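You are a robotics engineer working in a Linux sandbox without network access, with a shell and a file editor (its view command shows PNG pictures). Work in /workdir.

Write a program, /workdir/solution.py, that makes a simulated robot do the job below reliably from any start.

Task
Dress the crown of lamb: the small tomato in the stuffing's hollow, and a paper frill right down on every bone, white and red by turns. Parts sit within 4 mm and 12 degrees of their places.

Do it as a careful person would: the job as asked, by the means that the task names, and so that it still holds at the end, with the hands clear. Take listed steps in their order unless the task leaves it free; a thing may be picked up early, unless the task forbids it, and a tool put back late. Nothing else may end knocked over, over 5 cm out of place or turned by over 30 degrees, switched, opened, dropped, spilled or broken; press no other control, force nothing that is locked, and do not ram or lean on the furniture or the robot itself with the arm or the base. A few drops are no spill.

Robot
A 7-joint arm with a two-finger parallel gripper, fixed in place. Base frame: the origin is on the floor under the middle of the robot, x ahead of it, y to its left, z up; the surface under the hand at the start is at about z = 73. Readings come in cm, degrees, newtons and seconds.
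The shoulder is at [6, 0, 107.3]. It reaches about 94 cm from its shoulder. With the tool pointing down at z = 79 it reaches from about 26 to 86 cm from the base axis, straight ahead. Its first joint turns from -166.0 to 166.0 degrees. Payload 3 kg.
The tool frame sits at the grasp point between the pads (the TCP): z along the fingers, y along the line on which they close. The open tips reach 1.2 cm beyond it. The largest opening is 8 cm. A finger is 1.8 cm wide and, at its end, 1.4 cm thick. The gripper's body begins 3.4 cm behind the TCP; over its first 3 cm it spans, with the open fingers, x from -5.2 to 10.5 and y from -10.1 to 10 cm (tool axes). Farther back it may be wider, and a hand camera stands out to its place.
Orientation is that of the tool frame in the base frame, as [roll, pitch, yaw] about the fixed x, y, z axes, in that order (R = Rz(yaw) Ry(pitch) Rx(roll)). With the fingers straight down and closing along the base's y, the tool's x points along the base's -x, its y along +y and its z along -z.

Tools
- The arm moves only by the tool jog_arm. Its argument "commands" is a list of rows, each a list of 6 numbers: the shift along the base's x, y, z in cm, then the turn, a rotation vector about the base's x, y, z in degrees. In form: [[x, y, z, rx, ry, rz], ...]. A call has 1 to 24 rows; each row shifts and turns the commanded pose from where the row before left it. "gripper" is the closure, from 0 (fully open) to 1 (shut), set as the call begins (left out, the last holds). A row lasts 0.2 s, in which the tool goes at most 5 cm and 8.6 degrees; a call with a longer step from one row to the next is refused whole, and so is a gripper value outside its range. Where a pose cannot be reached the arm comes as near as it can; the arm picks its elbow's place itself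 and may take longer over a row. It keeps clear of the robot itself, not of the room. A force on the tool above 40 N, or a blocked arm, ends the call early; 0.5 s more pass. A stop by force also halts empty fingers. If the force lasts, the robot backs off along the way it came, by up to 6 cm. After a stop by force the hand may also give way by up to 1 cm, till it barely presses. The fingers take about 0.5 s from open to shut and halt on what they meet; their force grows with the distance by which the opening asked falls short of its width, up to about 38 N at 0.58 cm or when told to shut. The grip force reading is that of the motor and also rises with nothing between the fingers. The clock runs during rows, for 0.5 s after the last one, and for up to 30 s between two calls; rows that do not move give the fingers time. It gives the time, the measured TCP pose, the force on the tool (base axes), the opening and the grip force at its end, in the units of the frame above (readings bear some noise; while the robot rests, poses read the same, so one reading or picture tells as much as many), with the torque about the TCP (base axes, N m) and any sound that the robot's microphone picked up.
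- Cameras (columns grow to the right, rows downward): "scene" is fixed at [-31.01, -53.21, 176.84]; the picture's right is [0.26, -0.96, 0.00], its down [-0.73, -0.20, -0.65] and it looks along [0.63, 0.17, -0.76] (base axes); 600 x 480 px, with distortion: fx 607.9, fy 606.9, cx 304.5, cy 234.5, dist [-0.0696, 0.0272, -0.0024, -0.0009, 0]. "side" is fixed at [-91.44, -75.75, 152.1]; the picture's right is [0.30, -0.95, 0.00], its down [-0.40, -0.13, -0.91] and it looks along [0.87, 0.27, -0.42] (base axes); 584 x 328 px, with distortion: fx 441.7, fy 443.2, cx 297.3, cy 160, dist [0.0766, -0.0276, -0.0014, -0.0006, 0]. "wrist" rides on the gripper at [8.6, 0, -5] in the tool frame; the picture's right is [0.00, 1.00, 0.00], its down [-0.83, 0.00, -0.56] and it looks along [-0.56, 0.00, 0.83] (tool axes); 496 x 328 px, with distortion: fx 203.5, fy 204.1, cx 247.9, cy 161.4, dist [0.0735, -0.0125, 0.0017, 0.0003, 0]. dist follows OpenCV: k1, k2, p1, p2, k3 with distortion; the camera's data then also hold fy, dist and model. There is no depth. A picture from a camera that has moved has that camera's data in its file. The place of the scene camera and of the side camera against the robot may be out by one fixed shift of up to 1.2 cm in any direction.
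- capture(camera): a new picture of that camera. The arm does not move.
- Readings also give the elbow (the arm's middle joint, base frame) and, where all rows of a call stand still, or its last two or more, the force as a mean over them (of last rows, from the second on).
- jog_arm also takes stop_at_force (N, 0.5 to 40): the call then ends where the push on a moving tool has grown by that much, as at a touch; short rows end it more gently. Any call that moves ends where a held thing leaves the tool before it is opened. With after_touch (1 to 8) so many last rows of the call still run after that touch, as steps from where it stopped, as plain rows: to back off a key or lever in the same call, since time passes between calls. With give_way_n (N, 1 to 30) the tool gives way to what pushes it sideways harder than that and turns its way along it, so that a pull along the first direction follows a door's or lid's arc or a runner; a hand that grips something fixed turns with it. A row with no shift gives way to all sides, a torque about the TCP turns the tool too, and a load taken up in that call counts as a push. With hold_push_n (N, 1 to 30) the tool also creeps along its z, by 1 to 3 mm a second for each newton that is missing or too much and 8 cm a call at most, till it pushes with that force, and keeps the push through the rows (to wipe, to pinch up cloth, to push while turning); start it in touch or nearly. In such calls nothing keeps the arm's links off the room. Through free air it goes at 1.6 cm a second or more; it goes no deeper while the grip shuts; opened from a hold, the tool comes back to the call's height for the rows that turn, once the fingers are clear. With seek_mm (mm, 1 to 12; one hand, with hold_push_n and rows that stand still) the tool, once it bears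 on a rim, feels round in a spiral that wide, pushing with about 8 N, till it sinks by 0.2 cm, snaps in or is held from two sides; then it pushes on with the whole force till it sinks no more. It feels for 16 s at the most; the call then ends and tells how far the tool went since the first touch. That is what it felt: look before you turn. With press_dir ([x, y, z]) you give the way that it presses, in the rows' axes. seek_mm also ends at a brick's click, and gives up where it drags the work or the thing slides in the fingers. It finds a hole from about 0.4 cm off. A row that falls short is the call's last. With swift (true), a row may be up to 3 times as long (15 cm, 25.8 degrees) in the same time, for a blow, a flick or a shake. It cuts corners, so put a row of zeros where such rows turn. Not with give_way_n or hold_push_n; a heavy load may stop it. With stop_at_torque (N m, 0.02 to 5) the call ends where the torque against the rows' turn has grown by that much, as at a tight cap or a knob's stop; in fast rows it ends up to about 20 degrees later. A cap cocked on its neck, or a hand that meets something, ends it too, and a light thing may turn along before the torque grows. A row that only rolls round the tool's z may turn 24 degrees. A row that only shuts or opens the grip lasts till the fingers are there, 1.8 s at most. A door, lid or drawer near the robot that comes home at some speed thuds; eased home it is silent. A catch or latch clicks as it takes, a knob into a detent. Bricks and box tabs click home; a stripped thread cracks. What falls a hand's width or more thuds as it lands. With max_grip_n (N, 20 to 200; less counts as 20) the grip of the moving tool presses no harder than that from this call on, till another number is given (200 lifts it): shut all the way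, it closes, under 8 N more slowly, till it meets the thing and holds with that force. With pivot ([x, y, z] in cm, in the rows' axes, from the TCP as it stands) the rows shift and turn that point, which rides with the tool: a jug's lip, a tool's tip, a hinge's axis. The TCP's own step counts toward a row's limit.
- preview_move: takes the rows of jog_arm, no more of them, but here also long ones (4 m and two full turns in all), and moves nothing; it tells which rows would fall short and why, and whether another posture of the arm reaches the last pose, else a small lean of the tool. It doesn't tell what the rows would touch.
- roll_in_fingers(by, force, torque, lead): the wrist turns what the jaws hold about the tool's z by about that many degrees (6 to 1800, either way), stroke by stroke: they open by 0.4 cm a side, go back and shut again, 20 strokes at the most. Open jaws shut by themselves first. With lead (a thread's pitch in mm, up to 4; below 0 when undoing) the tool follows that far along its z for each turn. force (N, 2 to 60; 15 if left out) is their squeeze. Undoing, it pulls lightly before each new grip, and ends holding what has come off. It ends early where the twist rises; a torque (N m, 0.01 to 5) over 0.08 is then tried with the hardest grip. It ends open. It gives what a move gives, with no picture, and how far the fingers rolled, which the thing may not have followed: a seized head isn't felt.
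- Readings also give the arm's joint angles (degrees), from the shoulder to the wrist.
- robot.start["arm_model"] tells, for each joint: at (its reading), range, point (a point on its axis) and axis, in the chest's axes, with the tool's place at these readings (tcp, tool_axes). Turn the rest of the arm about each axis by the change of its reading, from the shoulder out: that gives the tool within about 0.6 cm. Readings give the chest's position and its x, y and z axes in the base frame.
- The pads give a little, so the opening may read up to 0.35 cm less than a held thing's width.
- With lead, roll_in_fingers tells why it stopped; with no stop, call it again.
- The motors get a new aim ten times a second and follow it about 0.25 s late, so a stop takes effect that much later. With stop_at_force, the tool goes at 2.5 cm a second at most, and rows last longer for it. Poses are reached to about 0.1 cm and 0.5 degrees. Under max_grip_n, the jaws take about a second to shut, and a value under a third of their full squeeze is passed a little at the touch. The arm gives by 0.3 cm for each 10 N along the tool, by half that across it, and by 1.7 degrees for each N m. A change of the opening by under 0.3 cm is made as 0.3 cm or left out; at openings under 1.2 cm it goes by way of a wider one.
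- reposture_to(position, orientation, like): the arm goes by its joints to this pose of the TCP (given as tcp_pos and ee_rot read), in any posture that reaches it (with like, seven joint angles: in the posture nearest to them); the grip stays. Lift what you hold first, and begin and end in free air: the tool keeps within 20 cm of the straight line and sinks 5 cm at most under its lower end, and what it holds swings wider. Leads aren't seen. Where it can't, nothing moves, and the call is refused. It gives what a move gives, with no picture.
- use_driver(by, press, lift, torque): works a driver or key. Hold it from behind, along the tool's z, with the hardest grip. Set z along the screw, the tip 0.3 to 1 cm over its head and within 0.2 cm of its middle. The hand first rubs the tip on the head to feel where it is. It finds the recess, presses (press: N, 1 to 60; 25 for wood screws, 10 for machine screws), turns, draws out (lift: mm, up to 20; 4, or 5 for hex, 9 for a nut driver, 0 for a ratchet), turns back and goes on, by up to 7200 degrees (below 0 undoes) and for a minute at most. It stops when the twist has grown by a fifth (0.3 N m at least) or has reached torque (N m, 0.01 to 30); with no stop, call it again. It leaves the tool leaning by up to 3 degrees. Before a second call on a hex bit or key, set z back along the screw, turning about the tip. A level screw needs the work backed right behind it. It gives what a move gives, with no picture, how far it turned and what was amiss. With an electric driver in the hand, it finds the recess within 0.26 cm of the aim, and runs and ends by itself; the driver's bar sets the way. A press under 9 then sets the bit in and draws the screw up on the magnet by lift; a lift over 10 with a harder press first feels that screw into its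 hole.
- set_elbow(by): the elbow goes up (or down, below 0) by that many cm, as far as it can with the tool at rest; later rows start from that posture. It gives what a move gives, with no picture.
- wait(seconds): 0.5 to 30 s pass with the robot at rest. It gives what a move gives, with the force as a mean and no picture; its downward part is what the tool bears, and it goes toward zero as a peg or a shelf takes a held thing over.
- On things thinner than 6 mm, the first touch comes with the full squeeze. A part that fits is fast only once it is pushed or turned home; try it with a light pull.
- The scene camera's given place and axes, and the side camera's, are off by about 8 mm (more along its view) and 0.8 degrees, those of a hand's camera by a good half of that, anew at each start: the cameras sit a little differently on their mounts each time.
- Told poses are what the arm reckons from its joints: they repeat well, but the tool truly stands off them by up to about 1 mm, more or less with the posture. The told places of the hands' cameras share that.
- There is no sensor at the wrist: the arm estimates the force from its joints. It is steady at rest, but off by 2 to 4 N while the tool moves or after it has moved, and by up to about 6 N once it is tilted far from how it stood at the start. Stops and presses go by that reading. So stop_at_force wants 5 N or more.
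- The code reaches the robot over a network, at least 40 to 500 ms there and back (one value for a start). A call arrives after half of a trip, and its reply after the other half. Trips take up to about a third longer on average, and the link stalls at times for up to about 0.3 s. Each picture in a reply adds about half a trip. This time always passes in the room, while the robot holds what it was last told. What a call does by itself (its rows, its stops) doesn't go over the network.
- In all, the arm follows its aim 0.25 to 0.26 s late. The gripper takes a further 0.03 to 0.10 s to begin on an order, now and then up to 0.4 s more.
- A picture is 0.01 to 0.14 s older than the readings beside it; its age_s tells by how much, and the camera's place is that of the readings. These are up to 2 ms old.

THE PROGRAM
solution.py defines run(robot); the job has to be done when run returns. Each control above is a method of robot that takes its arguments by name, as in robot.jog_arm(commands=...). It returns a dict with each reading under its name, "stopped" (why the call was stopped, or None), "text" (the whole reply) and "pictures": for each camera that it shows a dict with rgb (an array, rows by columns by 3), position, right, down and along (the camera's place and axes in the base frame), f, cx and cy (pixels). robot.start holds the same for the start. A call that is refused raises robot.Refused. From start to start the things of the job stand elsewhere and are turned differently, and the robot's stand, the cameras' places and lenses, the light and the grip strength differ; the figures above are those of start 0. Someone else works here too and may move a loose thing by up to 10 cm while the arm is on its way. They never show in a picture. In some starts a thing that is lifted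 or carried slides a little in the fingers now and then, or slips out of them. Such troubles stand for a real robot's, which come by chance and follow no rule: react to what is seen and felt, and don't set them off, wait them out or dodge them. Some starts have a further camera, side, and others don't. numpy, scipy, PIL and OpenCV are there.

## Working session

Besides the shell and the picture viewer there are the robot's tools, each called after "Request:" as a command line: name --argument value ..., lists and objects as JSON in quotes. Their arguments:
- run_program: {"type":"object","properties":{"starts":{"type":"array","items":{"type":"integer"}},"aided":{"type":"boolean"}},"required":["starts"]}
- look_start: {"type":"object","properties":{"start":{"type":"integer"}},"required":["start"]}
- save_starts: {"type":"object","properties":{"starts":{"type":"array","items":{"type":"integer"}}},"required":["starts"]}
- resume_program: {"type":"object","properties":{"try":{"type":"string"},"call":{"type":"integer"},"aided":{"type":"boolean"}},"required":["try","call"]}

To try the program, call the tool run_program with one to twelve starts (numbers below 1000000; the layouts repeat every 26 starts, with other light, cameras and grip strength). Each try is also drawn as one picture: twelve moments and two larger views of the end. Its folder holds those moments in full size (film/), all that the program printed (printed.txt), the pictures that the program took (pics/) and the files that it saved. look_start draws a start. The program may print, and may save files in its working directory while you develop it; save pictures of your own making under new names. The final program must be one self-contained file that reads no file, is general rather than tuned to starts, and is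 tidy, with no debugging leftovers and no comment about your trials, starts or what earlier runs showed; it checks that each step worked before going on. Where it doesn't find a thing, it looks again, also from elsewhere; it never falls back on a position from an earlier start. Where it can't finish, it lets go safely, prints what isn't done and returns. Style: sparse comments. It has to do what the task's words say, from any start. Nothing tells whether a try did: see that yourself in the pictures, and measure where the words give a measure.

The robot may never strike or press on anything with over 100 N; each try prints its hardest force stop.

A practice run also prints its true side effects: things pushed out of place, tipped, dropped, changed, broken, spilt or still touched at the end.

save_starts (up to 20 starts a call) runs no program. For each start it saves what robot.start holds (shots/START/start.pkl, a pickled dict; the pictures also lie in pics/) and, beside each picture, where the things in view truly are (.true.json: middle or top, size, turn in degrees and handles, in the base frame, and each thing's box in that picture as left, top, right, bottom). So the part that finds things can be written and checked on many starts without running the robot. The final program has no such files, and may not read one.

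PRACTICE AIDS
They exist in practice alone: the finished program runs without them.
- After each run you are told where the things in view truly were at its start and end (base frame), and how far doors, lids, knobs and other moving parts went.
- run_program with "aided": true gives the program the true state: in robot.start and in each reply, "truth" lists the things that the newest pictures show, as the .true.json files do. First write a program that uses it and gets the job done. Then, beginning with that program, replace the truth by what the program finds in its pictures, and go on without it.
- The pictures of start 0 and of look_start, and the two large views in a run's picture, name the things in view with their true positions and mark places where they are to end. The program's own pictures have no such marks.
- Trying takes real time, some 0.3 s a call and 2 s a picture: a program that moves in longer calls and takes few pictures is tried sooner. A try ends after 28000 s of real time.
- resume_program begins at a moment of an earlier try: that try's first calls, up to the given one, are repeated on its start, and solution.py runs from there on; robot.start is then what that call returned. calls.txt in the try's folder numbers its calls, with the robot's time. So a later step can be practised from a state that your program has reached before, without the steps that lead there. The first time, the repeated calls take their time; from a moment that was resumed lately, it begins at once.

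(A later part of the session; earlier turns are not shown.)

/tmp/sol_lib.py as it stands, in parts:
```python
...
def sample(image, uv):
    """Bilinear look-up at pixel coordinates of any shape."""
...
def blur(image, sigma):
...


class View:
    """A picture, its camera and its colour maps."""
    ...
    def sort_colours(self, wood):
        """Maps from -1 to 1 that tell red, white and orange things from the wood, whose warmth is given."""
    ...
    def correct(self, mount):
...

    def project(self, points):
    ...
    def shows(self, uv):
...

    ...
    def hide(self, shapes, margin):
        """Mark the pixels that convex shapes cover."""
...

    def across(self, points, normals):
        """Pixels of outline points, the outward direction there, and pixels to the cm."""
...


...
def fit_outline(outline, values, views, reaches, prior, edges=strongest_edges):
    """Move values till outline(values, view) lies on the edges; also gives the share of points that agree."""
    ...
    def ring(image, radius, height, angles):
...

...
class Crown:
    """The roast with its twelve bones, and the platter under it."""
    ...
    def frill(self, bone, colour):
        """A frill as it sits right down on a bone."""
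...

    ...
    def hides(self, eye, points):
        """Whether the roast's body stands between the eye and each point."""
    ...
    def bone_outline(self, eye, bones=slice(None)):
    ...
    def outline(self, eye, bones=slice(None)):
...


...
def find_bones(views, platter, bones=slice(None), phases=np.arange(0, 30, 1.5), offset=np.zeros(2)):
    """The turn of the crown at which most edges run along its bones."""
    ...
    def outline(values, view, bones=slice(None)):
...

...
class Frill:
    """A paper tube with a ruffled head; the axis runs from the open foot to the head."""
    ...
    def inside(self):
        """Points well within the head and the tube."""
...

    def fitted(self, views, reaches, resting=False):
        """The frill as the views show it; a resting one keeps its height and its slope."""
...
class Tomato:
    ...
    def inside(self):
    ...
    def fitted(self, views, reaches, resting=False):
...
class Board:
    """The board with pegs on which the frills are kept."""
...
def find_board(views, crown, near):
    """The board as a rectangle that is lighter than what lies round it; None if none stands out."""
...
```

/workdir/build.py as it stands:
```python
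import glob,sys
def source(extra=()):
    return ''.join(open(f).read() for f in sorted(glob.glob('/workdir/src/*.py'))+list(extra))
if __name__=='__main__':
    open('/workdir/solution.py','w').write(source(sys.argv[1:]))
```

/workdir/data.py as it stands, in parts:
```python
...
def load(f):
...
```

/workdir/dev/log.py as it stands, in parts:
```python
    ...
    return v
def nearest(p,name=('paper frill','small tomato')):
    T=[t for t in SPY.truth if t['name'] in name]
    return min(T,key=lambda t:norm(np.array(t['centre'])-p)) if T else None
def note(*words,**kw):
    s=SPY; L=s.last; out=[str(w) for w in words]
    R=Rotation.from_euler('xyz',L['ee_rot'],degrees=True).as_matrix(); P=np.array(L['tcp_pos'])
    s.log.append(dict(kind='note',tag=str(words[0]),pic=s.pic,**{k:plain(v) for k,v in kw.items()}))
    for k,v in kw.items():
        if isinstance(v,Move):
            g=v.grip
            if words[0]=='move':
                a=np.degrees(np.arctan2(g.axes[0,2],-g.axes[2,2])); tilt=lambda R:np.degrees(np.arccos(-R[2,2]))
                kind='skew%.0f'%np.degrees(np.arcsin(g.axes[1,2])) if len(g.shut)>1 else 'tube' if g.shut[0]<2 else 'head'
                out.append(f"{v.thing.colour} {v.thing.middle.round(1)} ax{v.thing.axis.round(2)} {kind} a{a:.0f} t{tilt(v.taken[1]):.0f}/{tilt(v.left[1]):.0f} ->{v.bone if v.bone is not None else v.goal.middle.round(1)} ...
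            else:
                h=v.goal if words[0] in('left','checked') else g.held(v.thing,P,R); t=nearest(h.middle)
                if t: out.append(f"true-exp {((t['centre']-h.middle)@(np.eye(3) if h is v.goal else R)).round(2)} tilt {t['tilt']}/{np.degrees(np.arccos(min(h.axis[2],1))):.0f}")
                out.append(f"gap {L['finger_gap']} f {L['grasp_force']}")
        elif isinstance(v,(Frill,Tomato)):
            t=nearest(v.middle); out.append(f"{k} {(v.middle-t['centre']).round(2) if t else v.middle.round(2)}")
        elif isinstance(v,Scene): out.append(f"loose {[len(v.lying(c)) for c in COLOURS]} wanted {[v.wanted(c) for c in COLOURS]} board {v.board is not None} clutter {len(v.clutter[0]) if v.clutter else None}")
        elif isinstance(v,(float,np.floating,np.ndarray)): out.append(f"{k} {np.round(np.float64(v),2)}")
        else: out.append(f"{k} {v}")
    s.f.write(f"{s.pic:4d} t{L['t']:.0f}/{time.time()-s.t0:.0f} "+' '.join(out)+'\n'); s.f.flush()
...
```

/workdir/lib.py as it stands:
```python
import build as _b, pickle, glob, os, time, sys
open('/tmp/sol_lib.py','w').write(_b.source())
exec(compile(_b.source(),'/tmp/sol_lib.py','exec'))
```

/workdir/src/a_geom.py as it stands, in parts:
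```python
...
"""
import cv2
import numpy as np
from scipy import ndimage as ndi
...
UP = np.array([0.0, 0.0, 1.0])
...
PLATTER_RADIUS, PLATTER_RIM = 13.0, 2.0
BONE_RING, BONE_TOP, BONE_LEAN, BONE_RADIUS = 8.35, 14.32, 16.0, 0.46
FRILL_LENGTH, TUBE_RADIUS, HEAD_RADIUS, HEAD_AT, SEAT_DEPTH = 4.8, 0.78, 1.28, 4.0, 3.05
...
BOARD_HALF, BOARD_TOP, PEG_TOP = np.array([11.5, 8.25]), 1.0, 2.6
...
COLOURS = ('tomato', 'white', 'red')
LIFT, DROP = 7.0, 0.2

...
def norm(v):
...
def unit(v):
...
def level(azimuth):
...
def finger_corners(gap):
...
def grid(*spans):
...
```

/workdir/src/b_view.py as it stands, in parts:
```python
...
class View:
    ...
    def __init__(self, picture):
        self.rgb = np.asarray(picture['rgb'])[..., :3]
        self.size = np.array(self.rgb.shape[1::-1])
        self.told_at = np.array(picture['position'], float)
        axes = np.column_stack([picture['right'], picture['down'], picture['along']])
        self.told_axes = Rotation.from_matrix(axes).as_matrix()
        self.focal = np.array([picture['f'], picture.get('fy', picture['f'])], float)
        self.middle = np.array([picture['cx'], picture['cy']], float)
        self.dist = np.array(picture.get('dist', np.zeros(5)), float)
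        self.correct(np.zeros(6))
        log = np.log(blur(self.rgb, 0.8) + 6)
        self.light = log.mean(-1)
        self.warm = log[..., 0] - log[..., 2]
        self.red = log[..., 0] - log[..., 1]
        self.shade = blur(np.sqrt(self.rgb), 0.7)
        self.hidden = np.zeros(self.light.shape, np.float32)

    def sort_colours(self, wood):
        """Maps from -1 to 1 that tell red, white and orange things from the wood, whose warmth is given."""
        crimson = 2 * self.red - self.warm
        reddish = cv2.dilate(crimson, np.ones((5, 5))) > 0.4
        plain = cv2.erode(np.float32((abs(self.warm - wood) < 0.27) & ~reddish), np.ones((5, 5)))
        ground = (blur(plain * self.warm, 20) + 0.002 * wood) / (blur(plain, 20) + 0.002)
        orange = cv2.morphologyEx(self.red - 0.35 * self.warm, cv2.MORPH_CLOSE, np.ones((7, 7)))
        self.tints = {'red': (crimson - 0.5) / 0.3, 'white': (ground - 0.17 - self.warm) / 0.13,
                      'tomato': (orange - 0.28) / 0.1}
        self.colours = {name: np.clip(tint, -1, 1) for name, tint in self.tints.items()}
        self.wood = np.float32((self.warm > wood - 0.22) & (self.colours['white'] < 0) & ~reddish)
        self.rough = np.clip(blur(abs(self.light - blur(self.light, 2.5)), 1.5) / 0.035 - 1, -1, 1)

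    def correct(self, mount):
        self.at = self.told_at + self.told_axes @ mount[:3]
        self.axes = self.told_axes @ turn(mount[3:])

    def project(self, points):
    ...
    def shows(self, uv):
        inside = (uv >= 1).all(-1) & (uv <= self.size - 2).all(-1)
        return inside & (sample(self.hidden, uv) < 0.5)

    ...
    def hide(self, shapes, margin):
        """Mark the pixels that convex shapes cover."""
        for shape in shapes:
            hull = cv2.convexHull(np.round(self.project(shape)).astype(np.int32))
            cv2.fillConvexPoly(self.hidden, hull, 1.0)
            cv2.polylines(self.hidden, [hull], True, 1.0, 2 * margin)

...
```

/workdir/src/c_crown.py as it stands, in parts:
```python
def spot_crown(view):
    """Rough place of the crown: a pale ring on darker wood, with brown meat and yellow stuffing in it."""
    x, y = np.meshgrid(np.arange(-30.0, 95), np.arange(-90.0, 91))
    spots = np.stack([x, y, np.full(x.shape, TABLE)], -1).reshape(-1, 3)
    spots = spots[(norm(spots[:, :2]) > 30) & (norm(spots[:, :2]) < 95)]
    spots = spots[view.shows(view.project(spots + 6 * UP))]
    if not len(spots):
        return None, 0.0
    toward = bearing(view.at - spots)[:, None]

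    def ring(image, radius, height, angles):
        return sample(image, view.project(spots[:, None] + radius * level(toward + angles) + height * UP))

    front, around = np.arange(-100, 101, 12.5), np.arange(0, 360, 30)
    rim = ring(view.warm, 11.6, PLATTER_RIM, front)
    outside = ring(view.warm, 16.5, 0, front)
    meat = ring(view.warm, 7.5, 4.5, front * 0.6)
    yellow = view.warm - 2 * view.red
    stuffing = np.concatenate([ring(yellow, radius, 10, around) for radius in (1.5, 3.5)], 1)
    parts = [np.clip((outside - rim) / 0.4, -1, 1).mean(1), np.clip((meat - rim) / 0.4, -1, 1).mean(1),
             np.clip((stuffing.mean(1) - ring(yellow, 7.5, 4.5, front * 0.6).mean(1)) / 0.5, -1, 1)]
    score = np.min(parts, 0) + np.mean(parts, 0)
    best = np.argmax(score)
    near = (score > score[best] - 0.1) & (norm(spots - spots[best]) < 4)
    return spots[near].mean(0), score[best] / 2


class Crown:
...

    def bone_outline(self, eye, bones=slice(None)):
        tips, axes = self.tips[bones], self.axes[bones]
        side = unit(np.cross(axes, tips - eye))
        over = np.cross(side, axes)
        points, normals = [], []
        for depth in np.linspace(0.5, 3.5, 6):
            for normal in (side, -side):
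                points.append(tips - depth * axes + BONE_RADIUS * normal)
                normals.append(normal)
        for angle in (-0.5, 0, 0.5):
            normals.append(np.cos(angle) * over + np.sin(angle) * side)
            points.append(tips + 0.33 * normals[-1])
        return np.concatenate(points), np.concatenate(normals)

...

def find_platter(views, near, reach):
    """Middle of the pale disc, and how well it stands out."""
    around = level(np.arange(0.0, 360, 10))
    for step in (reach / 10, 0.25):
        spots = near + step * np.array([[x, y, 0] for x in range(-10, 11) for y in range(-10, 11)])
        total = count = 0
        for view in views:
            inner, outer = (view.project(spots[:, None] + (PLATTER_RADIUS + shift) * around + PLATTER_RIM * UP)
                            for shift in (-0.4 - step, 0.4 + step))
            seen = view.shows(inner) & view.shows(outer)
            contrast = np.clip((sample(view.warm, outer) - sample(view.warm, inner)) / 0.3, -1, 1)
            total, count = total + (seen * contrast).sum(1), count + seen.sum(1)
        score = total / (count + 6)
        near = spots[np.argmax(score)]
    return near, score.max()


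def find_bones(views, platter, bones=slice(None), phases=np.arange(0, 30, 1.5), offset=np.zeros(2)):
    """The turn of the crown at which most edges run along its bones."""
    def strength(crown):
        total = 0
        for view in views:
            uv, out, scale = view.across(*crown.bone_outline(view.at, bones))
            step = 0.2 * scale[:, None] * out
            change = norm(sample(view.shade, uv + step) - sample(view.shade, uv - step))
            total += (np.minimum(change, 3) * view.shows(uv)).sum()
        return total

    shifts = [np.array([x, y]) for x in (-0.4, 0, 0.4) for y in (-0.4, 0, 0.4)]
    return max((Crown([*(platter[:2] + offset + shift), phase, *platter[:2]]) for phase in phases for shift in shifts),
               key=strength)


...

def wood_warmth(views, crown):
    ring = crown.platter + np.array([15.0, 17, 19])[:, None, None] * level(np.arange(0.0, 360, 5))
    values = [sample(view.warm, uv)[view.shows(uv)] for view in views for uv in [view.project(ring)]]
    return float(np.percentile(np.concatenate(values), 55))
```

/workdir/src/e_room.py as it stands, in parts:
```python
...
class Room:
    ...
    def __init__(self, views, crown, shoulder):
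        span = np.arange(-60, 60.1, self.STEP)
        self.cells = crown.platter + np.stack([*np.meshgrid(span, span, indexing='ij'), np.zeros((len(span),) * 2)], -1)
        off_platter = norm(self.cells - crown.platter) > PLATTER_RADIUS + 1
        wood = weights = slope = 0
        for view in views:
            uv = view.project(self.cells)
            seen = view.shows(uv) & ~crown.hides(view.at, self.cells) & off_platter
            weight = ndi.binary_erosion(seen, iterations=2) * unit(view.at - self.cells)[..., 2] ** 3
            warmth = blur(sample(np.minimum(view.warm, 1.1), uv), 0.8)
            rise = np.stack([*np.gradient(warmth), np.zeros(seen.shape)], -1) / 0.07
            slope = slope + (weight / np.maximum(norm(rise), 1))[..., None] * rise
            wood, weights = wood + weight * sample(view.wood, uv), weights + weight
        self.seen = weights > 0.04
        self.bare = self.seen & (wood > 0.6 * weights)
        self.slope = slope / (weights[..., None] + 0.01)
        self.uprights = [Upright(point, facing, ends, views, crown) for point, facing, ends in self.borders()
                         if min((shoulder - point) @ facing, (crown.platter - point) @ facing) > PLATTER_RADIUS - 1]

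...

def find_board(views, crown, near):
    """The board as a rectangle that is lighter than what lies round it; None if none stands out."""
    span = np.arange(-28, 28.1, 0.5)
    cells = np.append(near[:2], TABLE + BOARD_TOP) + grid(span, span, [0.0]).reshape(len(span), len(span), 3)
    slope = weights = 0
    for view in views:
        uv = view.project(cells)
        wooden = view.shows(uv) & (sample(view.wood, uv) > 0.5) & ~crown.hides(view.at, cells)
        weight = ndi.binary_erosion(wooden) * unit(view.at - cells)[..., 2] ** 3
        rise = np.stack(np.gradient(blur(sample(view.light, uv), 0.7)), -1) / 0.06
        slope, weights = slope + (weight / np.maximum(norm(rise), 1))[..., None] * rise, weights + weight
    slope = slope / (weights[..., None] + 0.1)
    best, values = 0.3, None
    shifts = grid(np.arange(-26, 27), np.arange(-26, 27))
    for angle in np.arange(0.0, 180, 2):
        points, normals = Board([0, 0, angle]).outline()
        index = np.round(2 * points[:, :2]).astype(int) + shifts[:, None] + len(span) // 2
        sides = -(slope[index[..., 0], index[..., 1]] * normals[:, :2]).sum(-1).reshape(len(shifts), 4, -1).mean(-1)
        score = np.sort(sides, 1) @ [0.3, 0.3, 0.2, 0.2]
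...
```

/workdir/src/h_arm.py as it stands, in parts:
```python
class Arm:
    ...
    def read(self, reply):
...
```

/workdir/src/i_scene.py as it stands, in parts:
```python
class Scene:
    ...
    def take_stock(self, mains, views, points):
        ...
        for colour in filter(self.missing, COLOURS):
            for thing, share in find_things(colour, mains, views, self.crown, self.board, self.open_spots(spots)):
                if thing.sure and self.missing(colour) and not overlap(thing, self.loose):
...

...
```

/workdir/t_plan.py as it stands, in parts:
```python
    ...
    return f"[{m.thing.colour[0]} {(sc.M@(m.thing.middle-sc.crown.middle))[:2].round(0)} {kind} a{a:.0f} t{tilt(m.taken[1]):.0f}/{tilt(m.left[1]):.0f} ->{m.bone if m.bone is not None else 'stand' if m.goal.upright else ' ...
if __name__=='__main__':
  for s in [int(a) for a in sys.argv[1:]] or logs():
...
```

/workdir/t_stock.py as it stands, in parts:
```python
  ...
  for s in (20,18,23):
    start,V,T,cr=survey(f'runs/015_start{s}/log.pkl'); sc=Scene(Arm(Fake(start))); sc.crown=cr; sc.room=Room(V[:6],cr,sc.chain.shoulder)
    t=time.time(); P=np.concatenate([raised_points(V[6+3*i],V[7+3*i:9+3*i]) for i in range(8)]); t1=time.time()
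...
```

```bash
cd /workdir && cat runs/017_start2/pics/002_wrist.json; cat > rl.py <<'E'
from lib import *
import json
class Run:
    def __init__(s,name):
        s.d=glob.glob(f'/workdir/runs/{name}')[0]; s.start,s.log=pickle.load(open(s.d+'/log.pkl','rb'))
        F=sorted((f for f in glob.glob(s.d+'/pics/*.png') if '/000_' not in f),key=lambda f:int(f.split('/')[-1].split('_')[0]))
        P=[e for e in s.log if e['kind']=='pic']; assert len(P)==len(F),(len(P),len(F))
        s.pics={e['n']:dict(e,file=f) for e,f in zip(P,F)}; s.notes=[e for e in s.log if e['kind']=='note']
        sc=[e['scene'] for e in s.notes if 'scene' in e]; s.scene=sc[0]; s.crown=Crown(s.scene['crown'])
    def pose(s,n):
        L=s.pics[n]['last']; return np.array(L['tcp_pos']),Rotation.from_euler('xyz',L['ee_rot'],degrees=True).as_matrix(),L['finger_gap']
    def view(s,n):
        e=s.pics[n]; j=json.load(open(e['file'][:-4]+'.json')); j['rgb']=cv2.imread(e['file'])[...,::-1].copy(); v=View(j)
        p,R,g=s.pose(n); v.correct(s.scene['mount']); v.hide(finger_corners(g)@R.T+p,7); v.sort_colours(s.scene['wood']); v.n=n; return v
    def img(s,n): 
        im=cv2.imread(s.pics[n]['file']); cv2.putText(im,f'{s.d[-11:]} {n}',(4,14),0,.45,(0,255,0),1); return im
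    def truth(s,n,name=('paper frill','small tomato')): return [t for t in s.pics[n]['truth'] if t['name'] in name]
    def tagged(s,tag): return [e for e in s.notes if e['tag']==tag]
def gray(a,lo,hi): return cv2.cvtColor(np.clip((a-lo)/(hi-lo)*255,0,255).astype('u1'),cv2.COLOR_GRAY2BGR)
def sheet(ims,cols,f='/workdir/v/a.png',sc=1):
    ims=list(ims); h=max(i.shape[0] for i in ims); w=max(i.shape[1] for i in ims)
    ims=[np.pad(i,((0,h-i.shape[0]),(0,w-i.shape[1]),(0,0))) for i in ims]
    while len(ims)%cols: ims.append(ims[0]*0)
    cv2.imwrite(f,cv2.resize(np.vstack([np.hstack(ims[i:i+cols]) for i in range(0,len(ims),cols)]),None,fx=sc,fy=sc,interpolation=cv2.INTER_AREA if sc<1 else cv2.INTER_CUBIC))
def thing(d): return Tomato(d['head']) if d['colour']=='tomato' else Frill(d['colour'],d['head'],d['axis'])
def runs(*pats): return [Run(d.split('/')[-1]) for p in pats for d in sorted(glob.glob(f'/workdir/runs/{p}*')) if os.path.exists(d+'/log.pkl')]
if __name__=='__main__':
    ims=[]
    for a in sys.argv[3:]:
        r,ns=a.split(':'); R=Run(r); ims+=[R.img(int(n)) for n in ns.split(',')]
    sheet(ims,int(sys.argv[1]),sc=float(sys.argv[2]))
E
python rl.py 3 0.85 017_start2:166,171,173 017_start3:152,229 017_start2:502
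```

```text
{"position": [47.79, 44.0, 110.13], "right": [-0.726, 0.6876, -0.0039], "down": [0.5686, 0.6035, 0.559], "along": [0.3867, 0.4035, -0.8293], "f": 203.5, "cx": 247.9, "cy": 161.4, "fy": 204.1, "dist": [0.0735, -0.0125, 0.0017, 0.0003, 0], "model": "radial", "age_s": 0.039}
```

View /workdir/v/a.png

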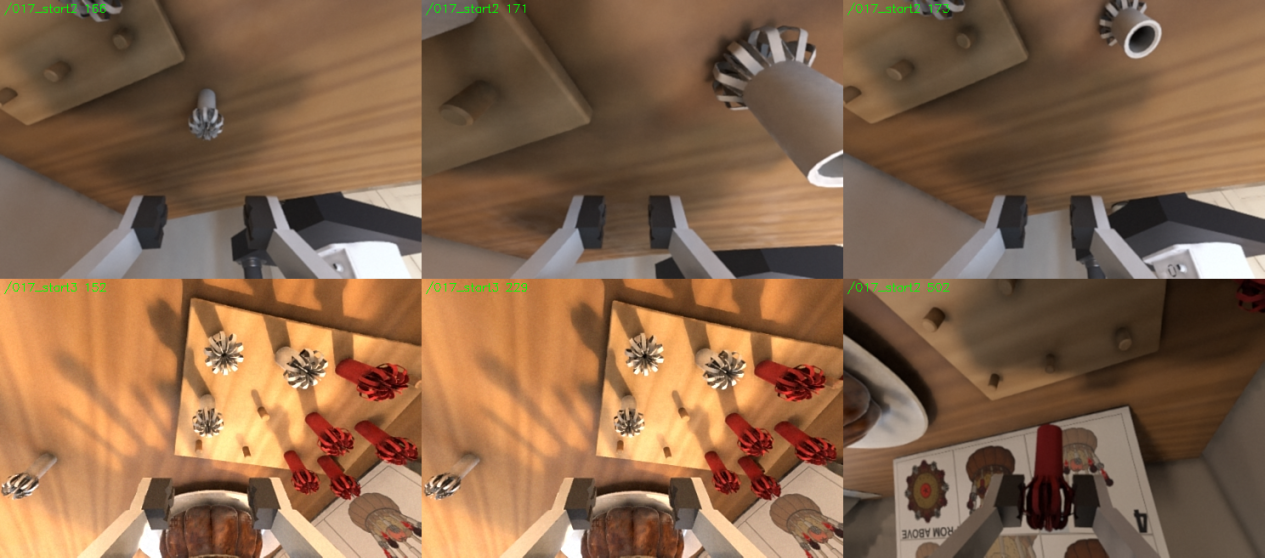

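```bash
cd /workdir && cp solution.py /tmp/sol_keep.py && cat > solution.py <<'E'
import numpy as np
def run(robot):
    def show(tag):
        r=robot.capture(camera='wrist')
        print(tag,r['t'],r['finger_gap'],r['grasp_force'],[(t['centre'],t['tilt']) for t in r['truth'] if t['name']=='paper frill' and t['centre'][2]<76 and t['centre'][1]<55])
    print(robot.start['tcp_pos'],robot.start['ee_rot'],robot.start['finger_gap'])
    show('before')
    r=robot.jog_arm(commands=[[0.]*6],gripper=1-2.22/8); print(r['text'][:400])
    show('after')
    r=robot.wait(seconds=0.5); print(r['finger_gap'],r['grasp_force'])
E
```

```text
(no output)
```

Request:
resume_program --try "017_start2" --call 169 --aided true

```text
start 2: the program crashed; ended at 297 s after 1 calls; force stops 0; side effects: none; picture: runs/018_start2/film.png
truly, at the start (base frame, cm): paper frill middle [26.3, 65.3, 76.4], turned 135.0 degrees; paper frill middle [34.5, 73.5, 76.4], turned 135.0 degrees; paper frill middle [30.3, 61.4, 76.4], turned 135.0 degrees; paper frill middle [38.5, 69.6, 76.4], turned 135.0 degrees; paper frill middle [31.4, 50.8, 75.4], turned -174.0 degrees; paper frill middle [42.4, 65.6, 76.4], turned 135.0 degrees; paper frill middle [30.4, 69.4, 76.4], turned 135.0 degrees; paper frill middle [33.2, 80.7, 75.4], turned 161.0 degrees; paper frill middle [35.6, 66.2, 76.4], turned 4.0 degrees; paper frill middle [42.6, 73.7, 76.4], turned 135.0 degrees; paper frill middle [37.1, 58.0, 76.4], turned 85.0 degrees; paper frill middle [46.5, 69.7, 76.4], turned 135.0 degrees; small tomato middle [43.6, 31.0, 74.8], turned 37.0 degrees; drip cup middle [67.0, 23.0, 74.8], turned 135.0 degrees; drip cup middle [72.1, 18.0, 74.8], turned 135.0 degrees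; drip cup middle [77.1, 13.0, 74.8], turned 135.0 degrees
truly, at the end (base frame, cm): paper frill middle [48.9, 44.7, 86.7], turned 5.0 degrees; paper frill middle [34.5, 73.5, 76.4], turned 135.0 degrees; paper frill middle [56.8, 42.6, 86.7], turned 138.0 degrees; paper frill middle [38.5, 69.6, 76.4], turned 135.0 degrees; paper frill middle [38.5, 48.9, 75.4], turned 21.0 degrees; paper frill middle [42.4, 65.6, 76.4], turned 135.0 degrees; paper frill middle [52.7, 58.5, 86.7], turned 136.0 degrees; paper frill middle [33.2, 80.7, 75.4], turned 161.0 degrees; paper frill middle [46.8, 52.7, 86.7], turned 35.0 degrees; paper frill middle [42.6, 73.7, 76.4], turned 135.0 degrees; paper frill middle [37.1, 58.0, 76.4], turned 85.0 degrees; paper frill middle [46.5, 69.7, 76.4], turned 135.0 degrees; small tomato middle [54.7, 50.5, 83.9], turned -68.0 degrees; frill board middle [36.4, 67.5, 74.3], turned -45.0 degrees; lamb crown roast middle [54.8, 50.6, 80.5], turned -45.0 degrees; serving platter middle [54.8, 50.6, 74.0], turned 135.0 degrees
[31.27, 50.7, 76.94] [-179.9, 10.1, 22.5] 4.05
Traceback (most recent call last):
  File "solution.py", line 7, in run
    show('before')
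    ~~~~^^^^^^^^^^
  File "solution.py", line 5, in show
    print(tag,r['t'],r['finger_gap'],r['grasp_force'],[(t['centre'],t['tilt']) for t in r['truth'] if t['name']=='paper frill' and t['centre'][2]<76 and t['centre'][1]<55])
              ~^^^^^
KeyError: 't'
```

```bash
cd /workdir && cat > t_b2.py <<'E'
from rl import *
ims=[]
for r in runs('016','017'):
    n0=r.tagged('crown')[0]['pic']; N=[n for n in r.pics if n>n0][:24]; V=[r.view(n) for n in N]; M=V[::3]
    B=[t for n in r.pics for t in r.truth(n,('frill board',))][0]
    b=find_board(M,r.crown,np.array(B['centre'])+[4,3,0]); s1=find_board.best
    heads=np.array([t['head'] for t in r.scene['loose'] if t['colour']=='red'])
    seen=[int((v.shows(v.project(Board([*B['centre'][:2],B['yaw']]).outline()[0]))).mean()*10) for v in M]
    # slide check
    d=[]
    for a,c in zip(r.tagged('gripped'),r.tagged('gripped')[1:]+[None]):
        rel=[]
        for e in r.notes:
            if e['pic']>=a['pic'] and (c is None or e['pic']<c['pic']) and e['tag'] in('gripped','lifted','arrived'):
                p,R,g=r.pose(e['pic']); T=r.truth(e['pic'])
                if T and r.pics[e['pic']]['last']['grasp_force']>1: rel.append(min(((np.array(t['centre'])-p)@R for t in T),key=norm))
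        if len(rel)>1: d.append(np.ptp(rel,axis=0).max())
    print(r.d[-11:],round(s1,2),b and (b.middle-B['centre'])[:2].round(1),(np.median(heads,0)-B['centre']).round(0),seen,'slide',np.sort(d)[-2:].round(2))
    if r.d[-1] in '34': ims+=[r.img(v.n) for v in M]
sheet(ims,4,sc=.62)
E
python t_b2.py
```

```text
/016_start0 0.86 [0. 0.] [ 4. -5.  4.] [3, 10, 0, 0, 5, 0, 8, 0] slide [0.12 0.18]
/016_start9 0.82 [0.5 0. ] [3. 0. 4.] [0, 10, 0, 2, 9, 0, 0, 6] slide [0.13 0.18]
/017_start2 0.86 [0. 0.] [4. 4. 4.] [9, 0, 0, 2, 9, 6, 0, 3] slide [0.1  0.12]
/017_start3 0.74 [0.  0.5] [4. 4. 4.] [10, 0, 1, 10, 2, 8, 1, 0] slide [0.14 0.16]
/017_start4 0.78 [0. 0.] [4. 4. 4.] [9, 0, 0, 9, 3, 8, 1, 0] slide [0.11 0.12]
/017_start5 0.8 [0. 0.] [5. 4. 4.] [9, 0, 0, 9, 3, 1, 9, 0] slide [0.1 0.1]
/017_start6 0.82 [0. 0.] [ 6. -1.  4.] [0, 10, 0, 2, 7, 0, 10, 1] slide [0.11 0.14]
/017_start7 0.85 [0. 0.] [ 5. -0.  4.] [8, 2, 7, 1, 0, 9, 3, 1] slide [0.12 0.13]
/017_start8 0.72 [0. 0.] [ 6. -1.  4.] [8, 0, 1, 10, 0, 2, 0, 6] slide [0.16 0.23]
```

View /workdir/v/a.png

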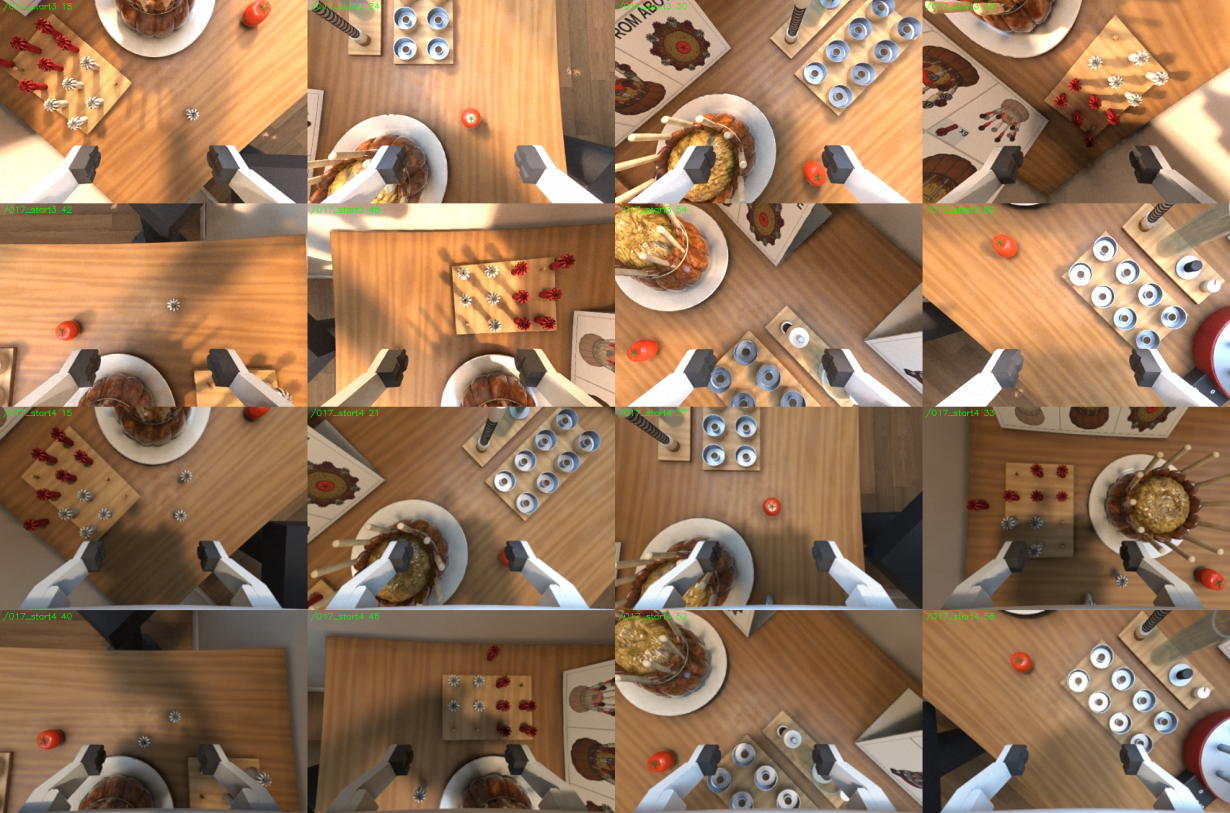

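```bash
cd /workdir && cat > t_tom.py <<'E'
from rl import *
H=[]
for r in runs('016','017'):
    C=np.array([t for n in r.pics for t in r.truth(n,('lamb crown roast',))][0]['centre'])
    o=[]
    for tag in('hover','gripped','down','left'):
        e=r.tagged(tag)[0]; t=np.array(r.truth(e['pic'],('small tomato',))[0]['centre']); p,R,g=r.pose(e['pic'])
        o.append((e['thing']['head']-t)[:2].round(2) if tag=='hover' else ((t-p)@R)[:2].round(2) if tag!='left' else (t-C)[:2].round(2))
    e=r.tagged('left')[0]; v=r.view(e['pic']); T,sh=Tomato(r.crown.hollow).fitted([v],(.7,.5,.35,.25),True)
    n1=r.tagged('crown')[-1]['pic']; V=[r.view(n) for n in [n for n in r.pics if n<=n1][-6:]]; T2,sh2=Tomato(r.crown.hollow).fitted(V,(.7,.5,.35,.25))
    tl=np.array(r.truth(n1,('small tomato',))[0]['centre'])
    print(r.d[-6:],'crown',(r.crown.middle-C)[:2].round(2),'est',o[0],'hand',o[1],o[2],'end',o[3],'one',(T.middle-r.crown.hollow)[:2].round(2),round(sh,2),'| last',(tl-C)[:2].round(2),(T2.middle-r.crown.hollow).round(2),round(sh2,2))
    for e in r.tagged('hover'):
        if e['thing']['colour']=='tomato': continue
        v=r.view(e['pic']); f=thing(e['thing']); t=min(r.truth(e['pic']),key=lambda t:norm(t['centre']-f.middle)); off=(r.crown.middle-C)[:2]
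        pts=f.inside()[:10]; g=[sample(v.rough,v.project(pts+d)).mean() for d in 2.9*level(np.arange(0.,360,90))]
        H.append((f.colour=='white',r.scene is not None and abs(f.middle[2]-t['centre'][2])<.2,norm((f.middle-t['centre'])[:2]-off),norm((thing(e['seen']).middle-t['centre'])[:2]-off),e['share'],e['fill'],sample(v.rough,v.project(pts)).mean(),np.median(g)))
H=np.array(H,float); H=H[H[:,1]>0]
for w in(1,0): print('white' if w else 'red',(H[:,0]==w).sum(),'survey,hover,share,fill,rough,rough beside\n',np.percentile(H[H[:,0]==w,2:],[0,5,50,95,100],axis=0).round(2))
E
python t_tom.py
```

```text
start0 crown [ 0.11 -0.01] est [ 0.16 -0.04] hand [-0.   -0.01] [ 0.15 -0.02] end [ 0.2 -0.1] one [ 0.21 -0.22] 0.64 | last [ 0.2 -0.1] [ 0.2  -0.12  0.06] 0.8
start9 crown [0.12 0.15] est [0.2 0.1] hand [-0.05 -0.07] [-0.01  0.05] end [0.1 0.1] one [0.12 0.02] 0.84 | last [0.1 0.1] [0.11 0.02 0.06] 0.89
start2 crown [-0.11 -0.07] est [-0.07  0.07] hand [0.06 0.04] [0.04 0.03] end [-0.1 -0.1] one [-0.1  -0.18] 0.52 | last [ 0.  -0.1] [ 0.03 -0.07  0.02] 0.83
start3 crown [-0.13  0.13] est [-0.11  0.23] hand [ 0.01 -0.03] [0.02 0.  ] end [-0.1  0.3] one [-0.05  0.14] 0.37 | last [-0.1  0.3] [-0.01  0.23  0.1 ] 0.71
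start4 crown [0.11 0.12] est [0.1  0.11] hand [-0.01  0.01] [-0.06  0.05] end [0.  0.2] one [0.07 0.17] 0.69 | last [0.2 0.2] [0.2  0.19 0.04] 0.77
start5 crown [ 0.03 -0.13] est [ 0.04 -0.18] hand [-0.21  0.01] [-0.19  0.  ] end [0.  0.1] one [-0.01  0.05] 0.62 | last [0. 0.] [ 0.1  -0.04  0.01] 0.84
start6 crown [0.03 0.14] est [0.16 0.21] hand [0.07 0.04] [ 0.02 -0.01] end [0.  0.1] one [ 0.08 -0.04] 0.72 | last [0.  0.1] [0.03 0.01 0.02] 0.88
start7 crown [-0.1  -0.01] est [-0.07  0.02] hand [0.05 0.02] [-0.01  0.01] end [0. 0.] one [-0.04 -0.04] 0.59 | last [0. 0.] [-0.07 -0.04  0.07] 0.9
start8 crown [-0.07  0.02] est [-0.07  0.01] hand [-0.06  0.01] [-0.    0.01] end [0. 0.] one [-0.04 -0.08] 0.72 | last [0. 0.] [ 0.03 -0.06  0.03] 0.87
white 57 survey,hover,share,fill,rough,rough beside
 [[ 0.02  0.    0.25 -0.07  0.91 -0.8 ]
 [ 0.03  0.02  0.28  0.49  0.97 -0.77]
 [ 0.07  0.1   0.48  1.    1.   -0.39]
 [ 0.13  0.19  0.59  1.    1.   -0.01]
 [ 0.17  0.21  0.63  1.    1.    0.16]]
red 56 survey,hover,share,fill,rough,rough beside
 [[ 0.01  0.    0.2   0.75  0.91 -0.73]
 [ 0.01  0.02  0.36  0.86  0.97 -0.64]
 [ 0.08  0.07  0.57  0.98  1.   -0.32]
 [ 0.16  0.16  0.7   1.    1.    0.07]
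 [ 0.29  0.19  0.76  1.    1.    0.87]]
```

```bash
cd /workdir && cat > t_tom2.py <<'E'
from rl import *
for r in runs('016','017'):
    e=r.tagged('down')[0]; p,R,g=r.pose(e['pic']); t=r.truth(e['pic'],('small tomato',))[0]; t2=r.truth(r.tagged('left')[0]['pic'],('small tomato',))[0]
    E=np.array([(r.pose(e['pic'])[0]-e['move']['left'][0])@r.pose(e['pic'])[1] for e in r.tagged('down')[1:]]); G=np.array([(r.pose(e['pic'])[0]-e['move']['taken'][0])@r.pose(e['pic'])[1] for e in r.tagged('gripped')[1:]])
    print(r.d[-6:],(p-e['move']['left'][0]).round(2),'y',R[:,1].round(1),t['centre'],t2['centre'],t2['tilt'],e['move']['grip']['head'],'down err',np.abs(E).max(0).round(2),'take err',np.abs(G).max(0).round(2))
E
python t_tom2.py
```

```text
start0 [ 0.05 -0.05  0.05] y [-1.  -0.1  0. ] [43.7, -47.9, 84.1] [43.7, -47.8, 83.9] 1 [0.  0.  0.8] down err [0.1  0.18 0.09] take err [0.08 0.14 0.05]
start9 [ 0.01 -0.09 -0.05] y [-0.5  0.9  0. ] [64.6, -2.9, 84.0] [64.6, -2.9, 83.9] 1 [0.  0.  0.8] down err [0.11 0.14 0.1 ] take err [0.07 0.09 0.05]
start2 [0.04 0.01 0.05] y [-1.  -0.1  0. ] [54.7, 50.5, 84.1] [54.7, 50.5, 83.9] 1 [0.  0.  0.8] down err [0.15 0.1  0.06] take err [0.05 0.05 0.06]
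start3 [0.03 0.09 0.1 ] y [-1.  -0.1  0. ] [54.7, 43.7, 84.1] [54.7, 43.8, 83.9] 1 [0.  0.  0.8] down err [0.14 0.11 0.15] take err [0.09 0.08 0.09]
start4 [0.05 0.03 0.11] y [-1.  -0.1 -0. ] [44.3, 54.3, 84.2] [44.2, 54.3, 83.9] 1 [0.  0.  0.8] down err [0.26 0.09 1.42] take err [0.42 0.34 0.07]
start5 [-0.    0.04  0.  ] y [-1.  -0.1 -0. ] [51.3, 47.1, 84.1] [51.3, 47.1, 83.9] 1 [0.  0.  0.8] down err [0.16 0.12 0.16] take err [0.08 0.06 0.09]
start6 [ 0.06 -0.02  0.08] y [-1.  -0.1  0. ] [64.6, -2.9, 83.9] [64.5, -2.9, 83.9] 1 [0.  0.  0.8] down err [0.12 0.13 0.31] take err [0.06 0.04 0.06]
start7 [ 0.1 -0.   0. ] y [-0.9  0.4 -0. ] [74.5, 7.0, 84.1] [74.5, 7.0, 83.9] 1 [0.  0.  0.8] down err [0.08 0.1  0.1 ] take err [0.08 0.09 0.09]
start8 [ 0.06 -0.03 -0.05] y [-0.5  0.9 -0. ] [64.5, 17.0, 84.1] [64.5, 17.0, 83.9] 1 [0.  0.  0.8] down err [0.13 0.15 0.1 ] take err [0.06 0.11 0.07]
```

```bash
cd /workdir && python - <<'E'
def sub(p,a,b,n=1):
    s=open(p).read(); assert s.count(a)>=1,(p,a); assert n==0 or s.count(a)==n,(p,a,s.count(a)); open(p,'w').write(s.replace(a,b))
A,B,C,D,R,G,H,I,J=['src/'+n+'.py' for n in('a_geom','b_view','c_crown','d_things','e_room','g_space','h_arm','i_scene','j_plan')]
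sub(A,'import cv2\n','from functools import cached_property\n\nimport cv2\n')
sub(A,'LIFT, DROP = 7.0, 0.2','LIFT, DROP = 7.0, 0.15')
sub(B,'''        log = np.log(blur(self.rgb, 0.8) + 6)
        self.light = log.mean(-1)
        self.warm = log[..., 0] - log[..., 2]
        self.red = log[..., 0] - log[..., 1]
        self.shade = blur(np.sqrt(self.rgb), 0.7)
        self.hidden = np.zeros(self.light.shape, np.float32)
''','''        self.hidden = np.zeros(self.rgb.shape[:2], np.uint8)

    @cached_property
    def light(self):
        return np.log(blur(self.rgb, 0.8) + 6).mean(-1)

    @cached_property
    def shade(self):
        return blur(np.sqrt(self.rgb), 0.7)

    @cached_property
    def rough(self):
        return np.clip(blur(abs(self.light - blur(self.light, 2.5)), 1.5) / 0.035 - 1, -1, 1)

    def hues(self):
        """Logarithms of red over blue (warmth) and of red over green."""
        log = np.log(blur(self.rgb, 0.8) + 6)
        return log[..., 0] - log[..., 2], log[..., 0] - log[..., 1]
''')
s=open(B).read(); i=s.index('    def sort_colours'); j=s.index('    def correct')
s=s[:i]+'''    def sort_colours(self, wood):
        """Maps that tell red, white and orange things from the wood, whose warmth is given."""
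        warm, red = self.hues()
        crimson = 2 * red - warm
        reddish = cv2.dilate(crimson, np.ones((5, 5))) > 0.4
        plain = cv2.erode(np.float32((abs(warm - wood) < 0.27) & ~reddish), np.ones((5, 5)))
        ground = (blur(plain * warm, 20) + 0.002 * wood) / (blur(plain, 20) + 0.002)
        orange = cv2.morphologyEx(red - 0.35 * warm, cv2.MORPH_CLOSE, np.ones((7, 7)))
        self.tints = {'red': (crimson - 0.5) / 0.3, 'white': (ground - 0.17 - warm) / 0.13,
                      'tomato': (orange - 0.28) / 0.1}
        self.wood = np.uint8((warm > wood - 0.22) & (self.tints['white'] < 0) & ~reddish)

    def colour(self, name):
        """From -1 to 1: how surely each pixel has this colour."""
        return np.clip(self.tints[name], -1, 1)

'''+s[j:]
s=s.replace('hull, 1.0)','hull, 1)').replace('True, 1.0, 2 * margin','True, 1, 2 * margin').replace('(sample(self.hidden, uv) < 0.5)','(sample(self.hidden, uv) == 0)')
open(B,'w').write(s)
import re
for p in (D,I):
    s=open(p).read(); s=re.sub(r"\.colours\[(.*?)\]",r".colour(\1)",s); open(p,'w').write(s)
sub(R,"np.minimum(view.warm, 1.1)","np.minimum(view.hues()[0], 1.1)")
sub(R,"(sample(view.wood, uv) > 0.5)","(sample(view.wood, uv) > 0)")
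s=open(R).read(); i=s.index('def find_board')
s=s[:i]+'''def find_board(views, crown):
    """The board as a rectangle that is lighter than what lies round it; None if none stands out."""
    span, margin = np.arange(-60, 60.1, 0.5), 29
    cells = crown.platter + grid(span, span, [BOARD_TOP]).reshape(len(span), len(span), 3)
    slope = weights = 0
    for view in views:
        uv = view.project(cells)
        wooden = view.shows(uv) & (sample(view.wood, uv) > 0) & ~crown.hides(view.at, cells)
        weight = ndi.binary_erosion(wooden) * unit(view.at - cells)[..., 2] ** 3
        rise = np.stack(np.gradient(blur(sample(view.light, uv), 0.7)), -1) / 0.06
        slope, weights = slope + (weight / np.maximum(norm(rise), 1))[..., None] * rise, weights + weight
    slope, middles = slope / (weights[..., None] + 0.1), cells[margin:-margin, margin:-margin]
    best, board, size = 0.45, None, len(middles)
    for angle in np.arange(0.0, 180, 2):
        points, normals = Board([0, 0, angle]).outline()
        index = np.round(2 * points[:, :2]).astype(int).reshape(4, -1, 2) + margin
        sides = [-np.mean([slope[i:i + size, j:j + size] for i, j in side], 0) @ normal[:2]
                 for side, normal in zip(index, normals[::12])]
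        score = np.sort(np.stack(sides, -1)) @ [0.3, 0.3, 0.2, 0.2]
        if score.max() > best:
            best, board = score.max(), Board([*middles.reshape(-1, 3)[np.argmax(score), :2], angle])
    note(' ok board', score=best)
    return board
'''
open(R,'w').write(s)

s=open(C).read()
s=s.replace('''    front, around = np.arange(-100, 101, 12.5), np.arange(0, 360, 30)
''','''    front, around = np.arange(-100, 101, 12.5), np.arange(0, 360, 30)
    warm, red = view.hues()
''').replace("ring(view.warm,","ring(warm,").replace("yellow = view.warm - 2 * view.red","yellow = warm - 2 * red")
s=s.replace('''            contrast = np.clip((sample(view.warm, outer) - sample(view.warm, inner)) / 0.3, -1, 1)
''','''            warm = view.hues()[0]
            contrast = np.clip((sample(warm, outer) - sample(warm, inner)) / 0.3, -1, 1)
''').replace("sample(view.warm, uv)[","sample(view.hues()[0], uv)[")
i=s.index('    def bone_outline'); j=s.index('def find_platter')
s=s[:i]+'''    def bone_outline(self, eye, dressed):
        """Fifteen points for each bone, on its outline or, if it is dressed, on that of the frill's tube."""
        side = unit(np.cross(self.axes, self.tips - eye))
        over, dressed = np.cross(side, self.axes), np.reshape(dressed, (-1, 1))
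        points, normals = [], []
        for bare, tube in zip(np.linspace(0.5, 3.5, 6), np.linspace(0.6, 2.8, 6)):
            for normal in (side, -side):
                points.append(self.tips + np.where(dressed, TUBE_RADIUS * normal - tube * self.axes,
                                                   BONE_RADIUS * normal - bare * self.axes))
                normals.append(normal)
        for angle in (-0.5, 0, 0.5):
            normals.append(np.cos(angle) * over + np.sin(angle) * side)
            points.append(self.tips + np.where(dressed, 0.9 * self.axes + 1.1 * normals[-1], 0.33 * normals[-1]))
        return np.concatenate(points), np.concatenate(normals)

    def rim(self):
        around = level(np.arange(0.0, 360, 6))
        return self.platter + PLATTER_RADIUS * around + PLATTER_RIM * UP, around

    def outline(self, eye, dressed):
        return tuple(map(np.concatenate, zip(self.bone_outline(eye, dressed), self.rim())))

    def edges(self, views, dressed):
        """For each bone, how strong the edges are along its outline."""
        total = count = 0
        for view in views:
            uv, out, scale = view.across(*self.bone_outline(view.at, dressed))
            step, shown = 0.15 * scale[:, None] * out, view.shows(uv)
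            change = np.minimum(norm(sample(view.shade, uv + step) - sample(view.shade, uv - step)), 3)
            total, count = total + (change * shown).reshape(-1, 12).sum(0), count + shown.reshape(-1, 12).sum(0)
        return total / (count + 10)


'''+s[j:]
i=s.index('def find_bones'); j=s.index('def wood_warmth')
s=s[:i]+'''def find_bones(views, platter):
    """The crown, turned so that most edges run along its bones or their frills."""
    crowns = [Crown([*(platter[:2] + [x, y]), phase, *platter[:2]])
              for x, y, phase in grid([-0.4, 0, 0.4], [-0.4, 0, 0.4], np.arange(0, 30, 1.5))]
    return max(crowns, key=lambda crown: np.maximum(crown.edges(views, False), crown.edges(views, True)).sum())


def dressed_bones(views, crown):
    """Which bones bear a frill: those with a ruffled head over the tip and a tube in place of the thin bone."""
    heads = np.array([crown.frill(bone, 'white').inside()[:10] for bone in range(12)])
    ruffled = []
    for view in views:
        uv = view.project(heads)
        ruffled.append(np.where(view.shows(uv).all(1), sample(view.rough, uv).mean(1), 1))
    thick = np.log((crown.edges(views, True) + 0.01) / (crown.edges(views, False) + 0.01))
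    dressed_bones.why = np.sort(ruffled, 0), thick
    return np.sort(ruffled, 0)[:3].mean(0) + thick > 0.7


def fit_crown(views, platter, mount, stiffness):
    """Fit the crown and the mount of the hand's camera together, beginning with the platter's rim."""
    def fit(values, reaches, outline):
        def seen(values, view):
            view.correct(values[5:])
            return outline(Crown(values), view.at)

        values, share = fit_outline(seen, values, views, reaches, lambda values: (values[5:] - mount) * stiffness)
        for view in views:
            view.correct(values[5:])
        return values, share

    values, _ = fit(np.concatenate([platter[:2], [0], platter[:2], mount]), (1, 0.7, 0.4, 0.3), lambda crown, _: crown.rim())
    values[:5] = find_bones(views, Crown(values).platter).values
    for reaches in ((0.45, 0.3), (0.3, 0.2, 0.12)):
        dressed = dressed_bones(views, Crown(values))
        values, share = fit(values, reaches, lambda crown, eye: crown.outline(eye, dressed))
    return Crown(values), values[5:], share


'''+s[j:]
open(C,'w').write(s)
E
cat > t_dress.py <<'E'
from rl import *
X=[]
for r in runs(*sys.argv[1:]):
    C=[t for n in r.pics for t in r.truth(n,('lamb crown roast',))][0]; o=[]
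    for k,e in enumerate(r.tagged('crown')):
        N=[n for n in r.pics if n<=e['pic']][-6:]; V=[r.view(n) for n in N]
        m0=r.scene['mount']*(k>0)
        for v in V: v.correct(m0)
        cr,m,sh=fit_crown(V,r.crown.platter+[.3,-.2,0],m0,100 if k else 1.5); d=dressed_bones(V,cr); R,T=dressed_bones.why
        F=np.array([t['centre'] for n in N for t in r.truth(n,('paper frill',))]); true=np.array([norm(F-cr.frill(b,'red').middle).min()<.7 for b in range(12)]) if len(F) else np.zeros(12,bool)
        X+=list(zip(true,R[0],R[:3].mean(0),T,R[:3].mean(0)+T))
        o.append(f"{true.sum()}:{(d!=true).sum()} {cdist(cr.tips,r.crown.tips).min(1).max():.2f} {sh:.2f}")
    print(r.d[-11:],' | '.join(o))
X=np.array(X,float)
for w in(0,1): print(w,np.percentile(X[X[:,0]==w,1:],[0,2,50,98,100],axis=0).T.round(2))
E
time python t_dress.py 016 017
```

```text
/016_start0 0:0 0.00 0.77 | 12:0 0.09 0.67
/016_start9 0:0 0.00 0.78 | 12:0 0.05 0.71
/017_start2 0:0 0.00 0.74 | 4:0 0.04 0.69 | 9:0 0.02 0.64 | 10:0 0.05 0.67
/017_start3 0:0 0.00 0.77 | 2:0 0.02 0.76 | 2:0 0.02 0.76 | 12:0 0.06 0.71
/017_start4 0:0 0.00 0.77 | 6:0 0.06 0.69 | 7:0 0.07 0.67 | 9:0 0.08 0.70
/017_start5 0:0 0.00 0.78 | 12:0 0.11 0.71
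/017_start6 0:0 0.00 0.74 | 12:0 0.07 0.66
/017_start7 0:0 0.00 0.78 | 11:0 0.06 0.71 | 11:0 0.06 0.72 | 12:0 0.07 0.70
/017_start8 0:0 0.00 0.76 | 12:0 0.08 0.68
0 [[-0.69 -0.57 -0.32  0.25  0.44]
 [-0.51 -0.46 -0.14  0.39  0.63]
 [-2.02 -1.9  -1.38 -0.97 -0.85]
 [-2.4  -2.19 -1.55 -0.72 -0.31]]
1 [[ 0.56  0.85  0.99  1.    1.  ]
 [ 0.85  0.94  1.    1.    1.  ]
 [-0.01  0.2   0.44  0.79  0.88]
 [ 0.95  1.18  1.43  1.79  1.88]]
real	0m35.294s
user	0m34.106s
sys	0m0.240s
```

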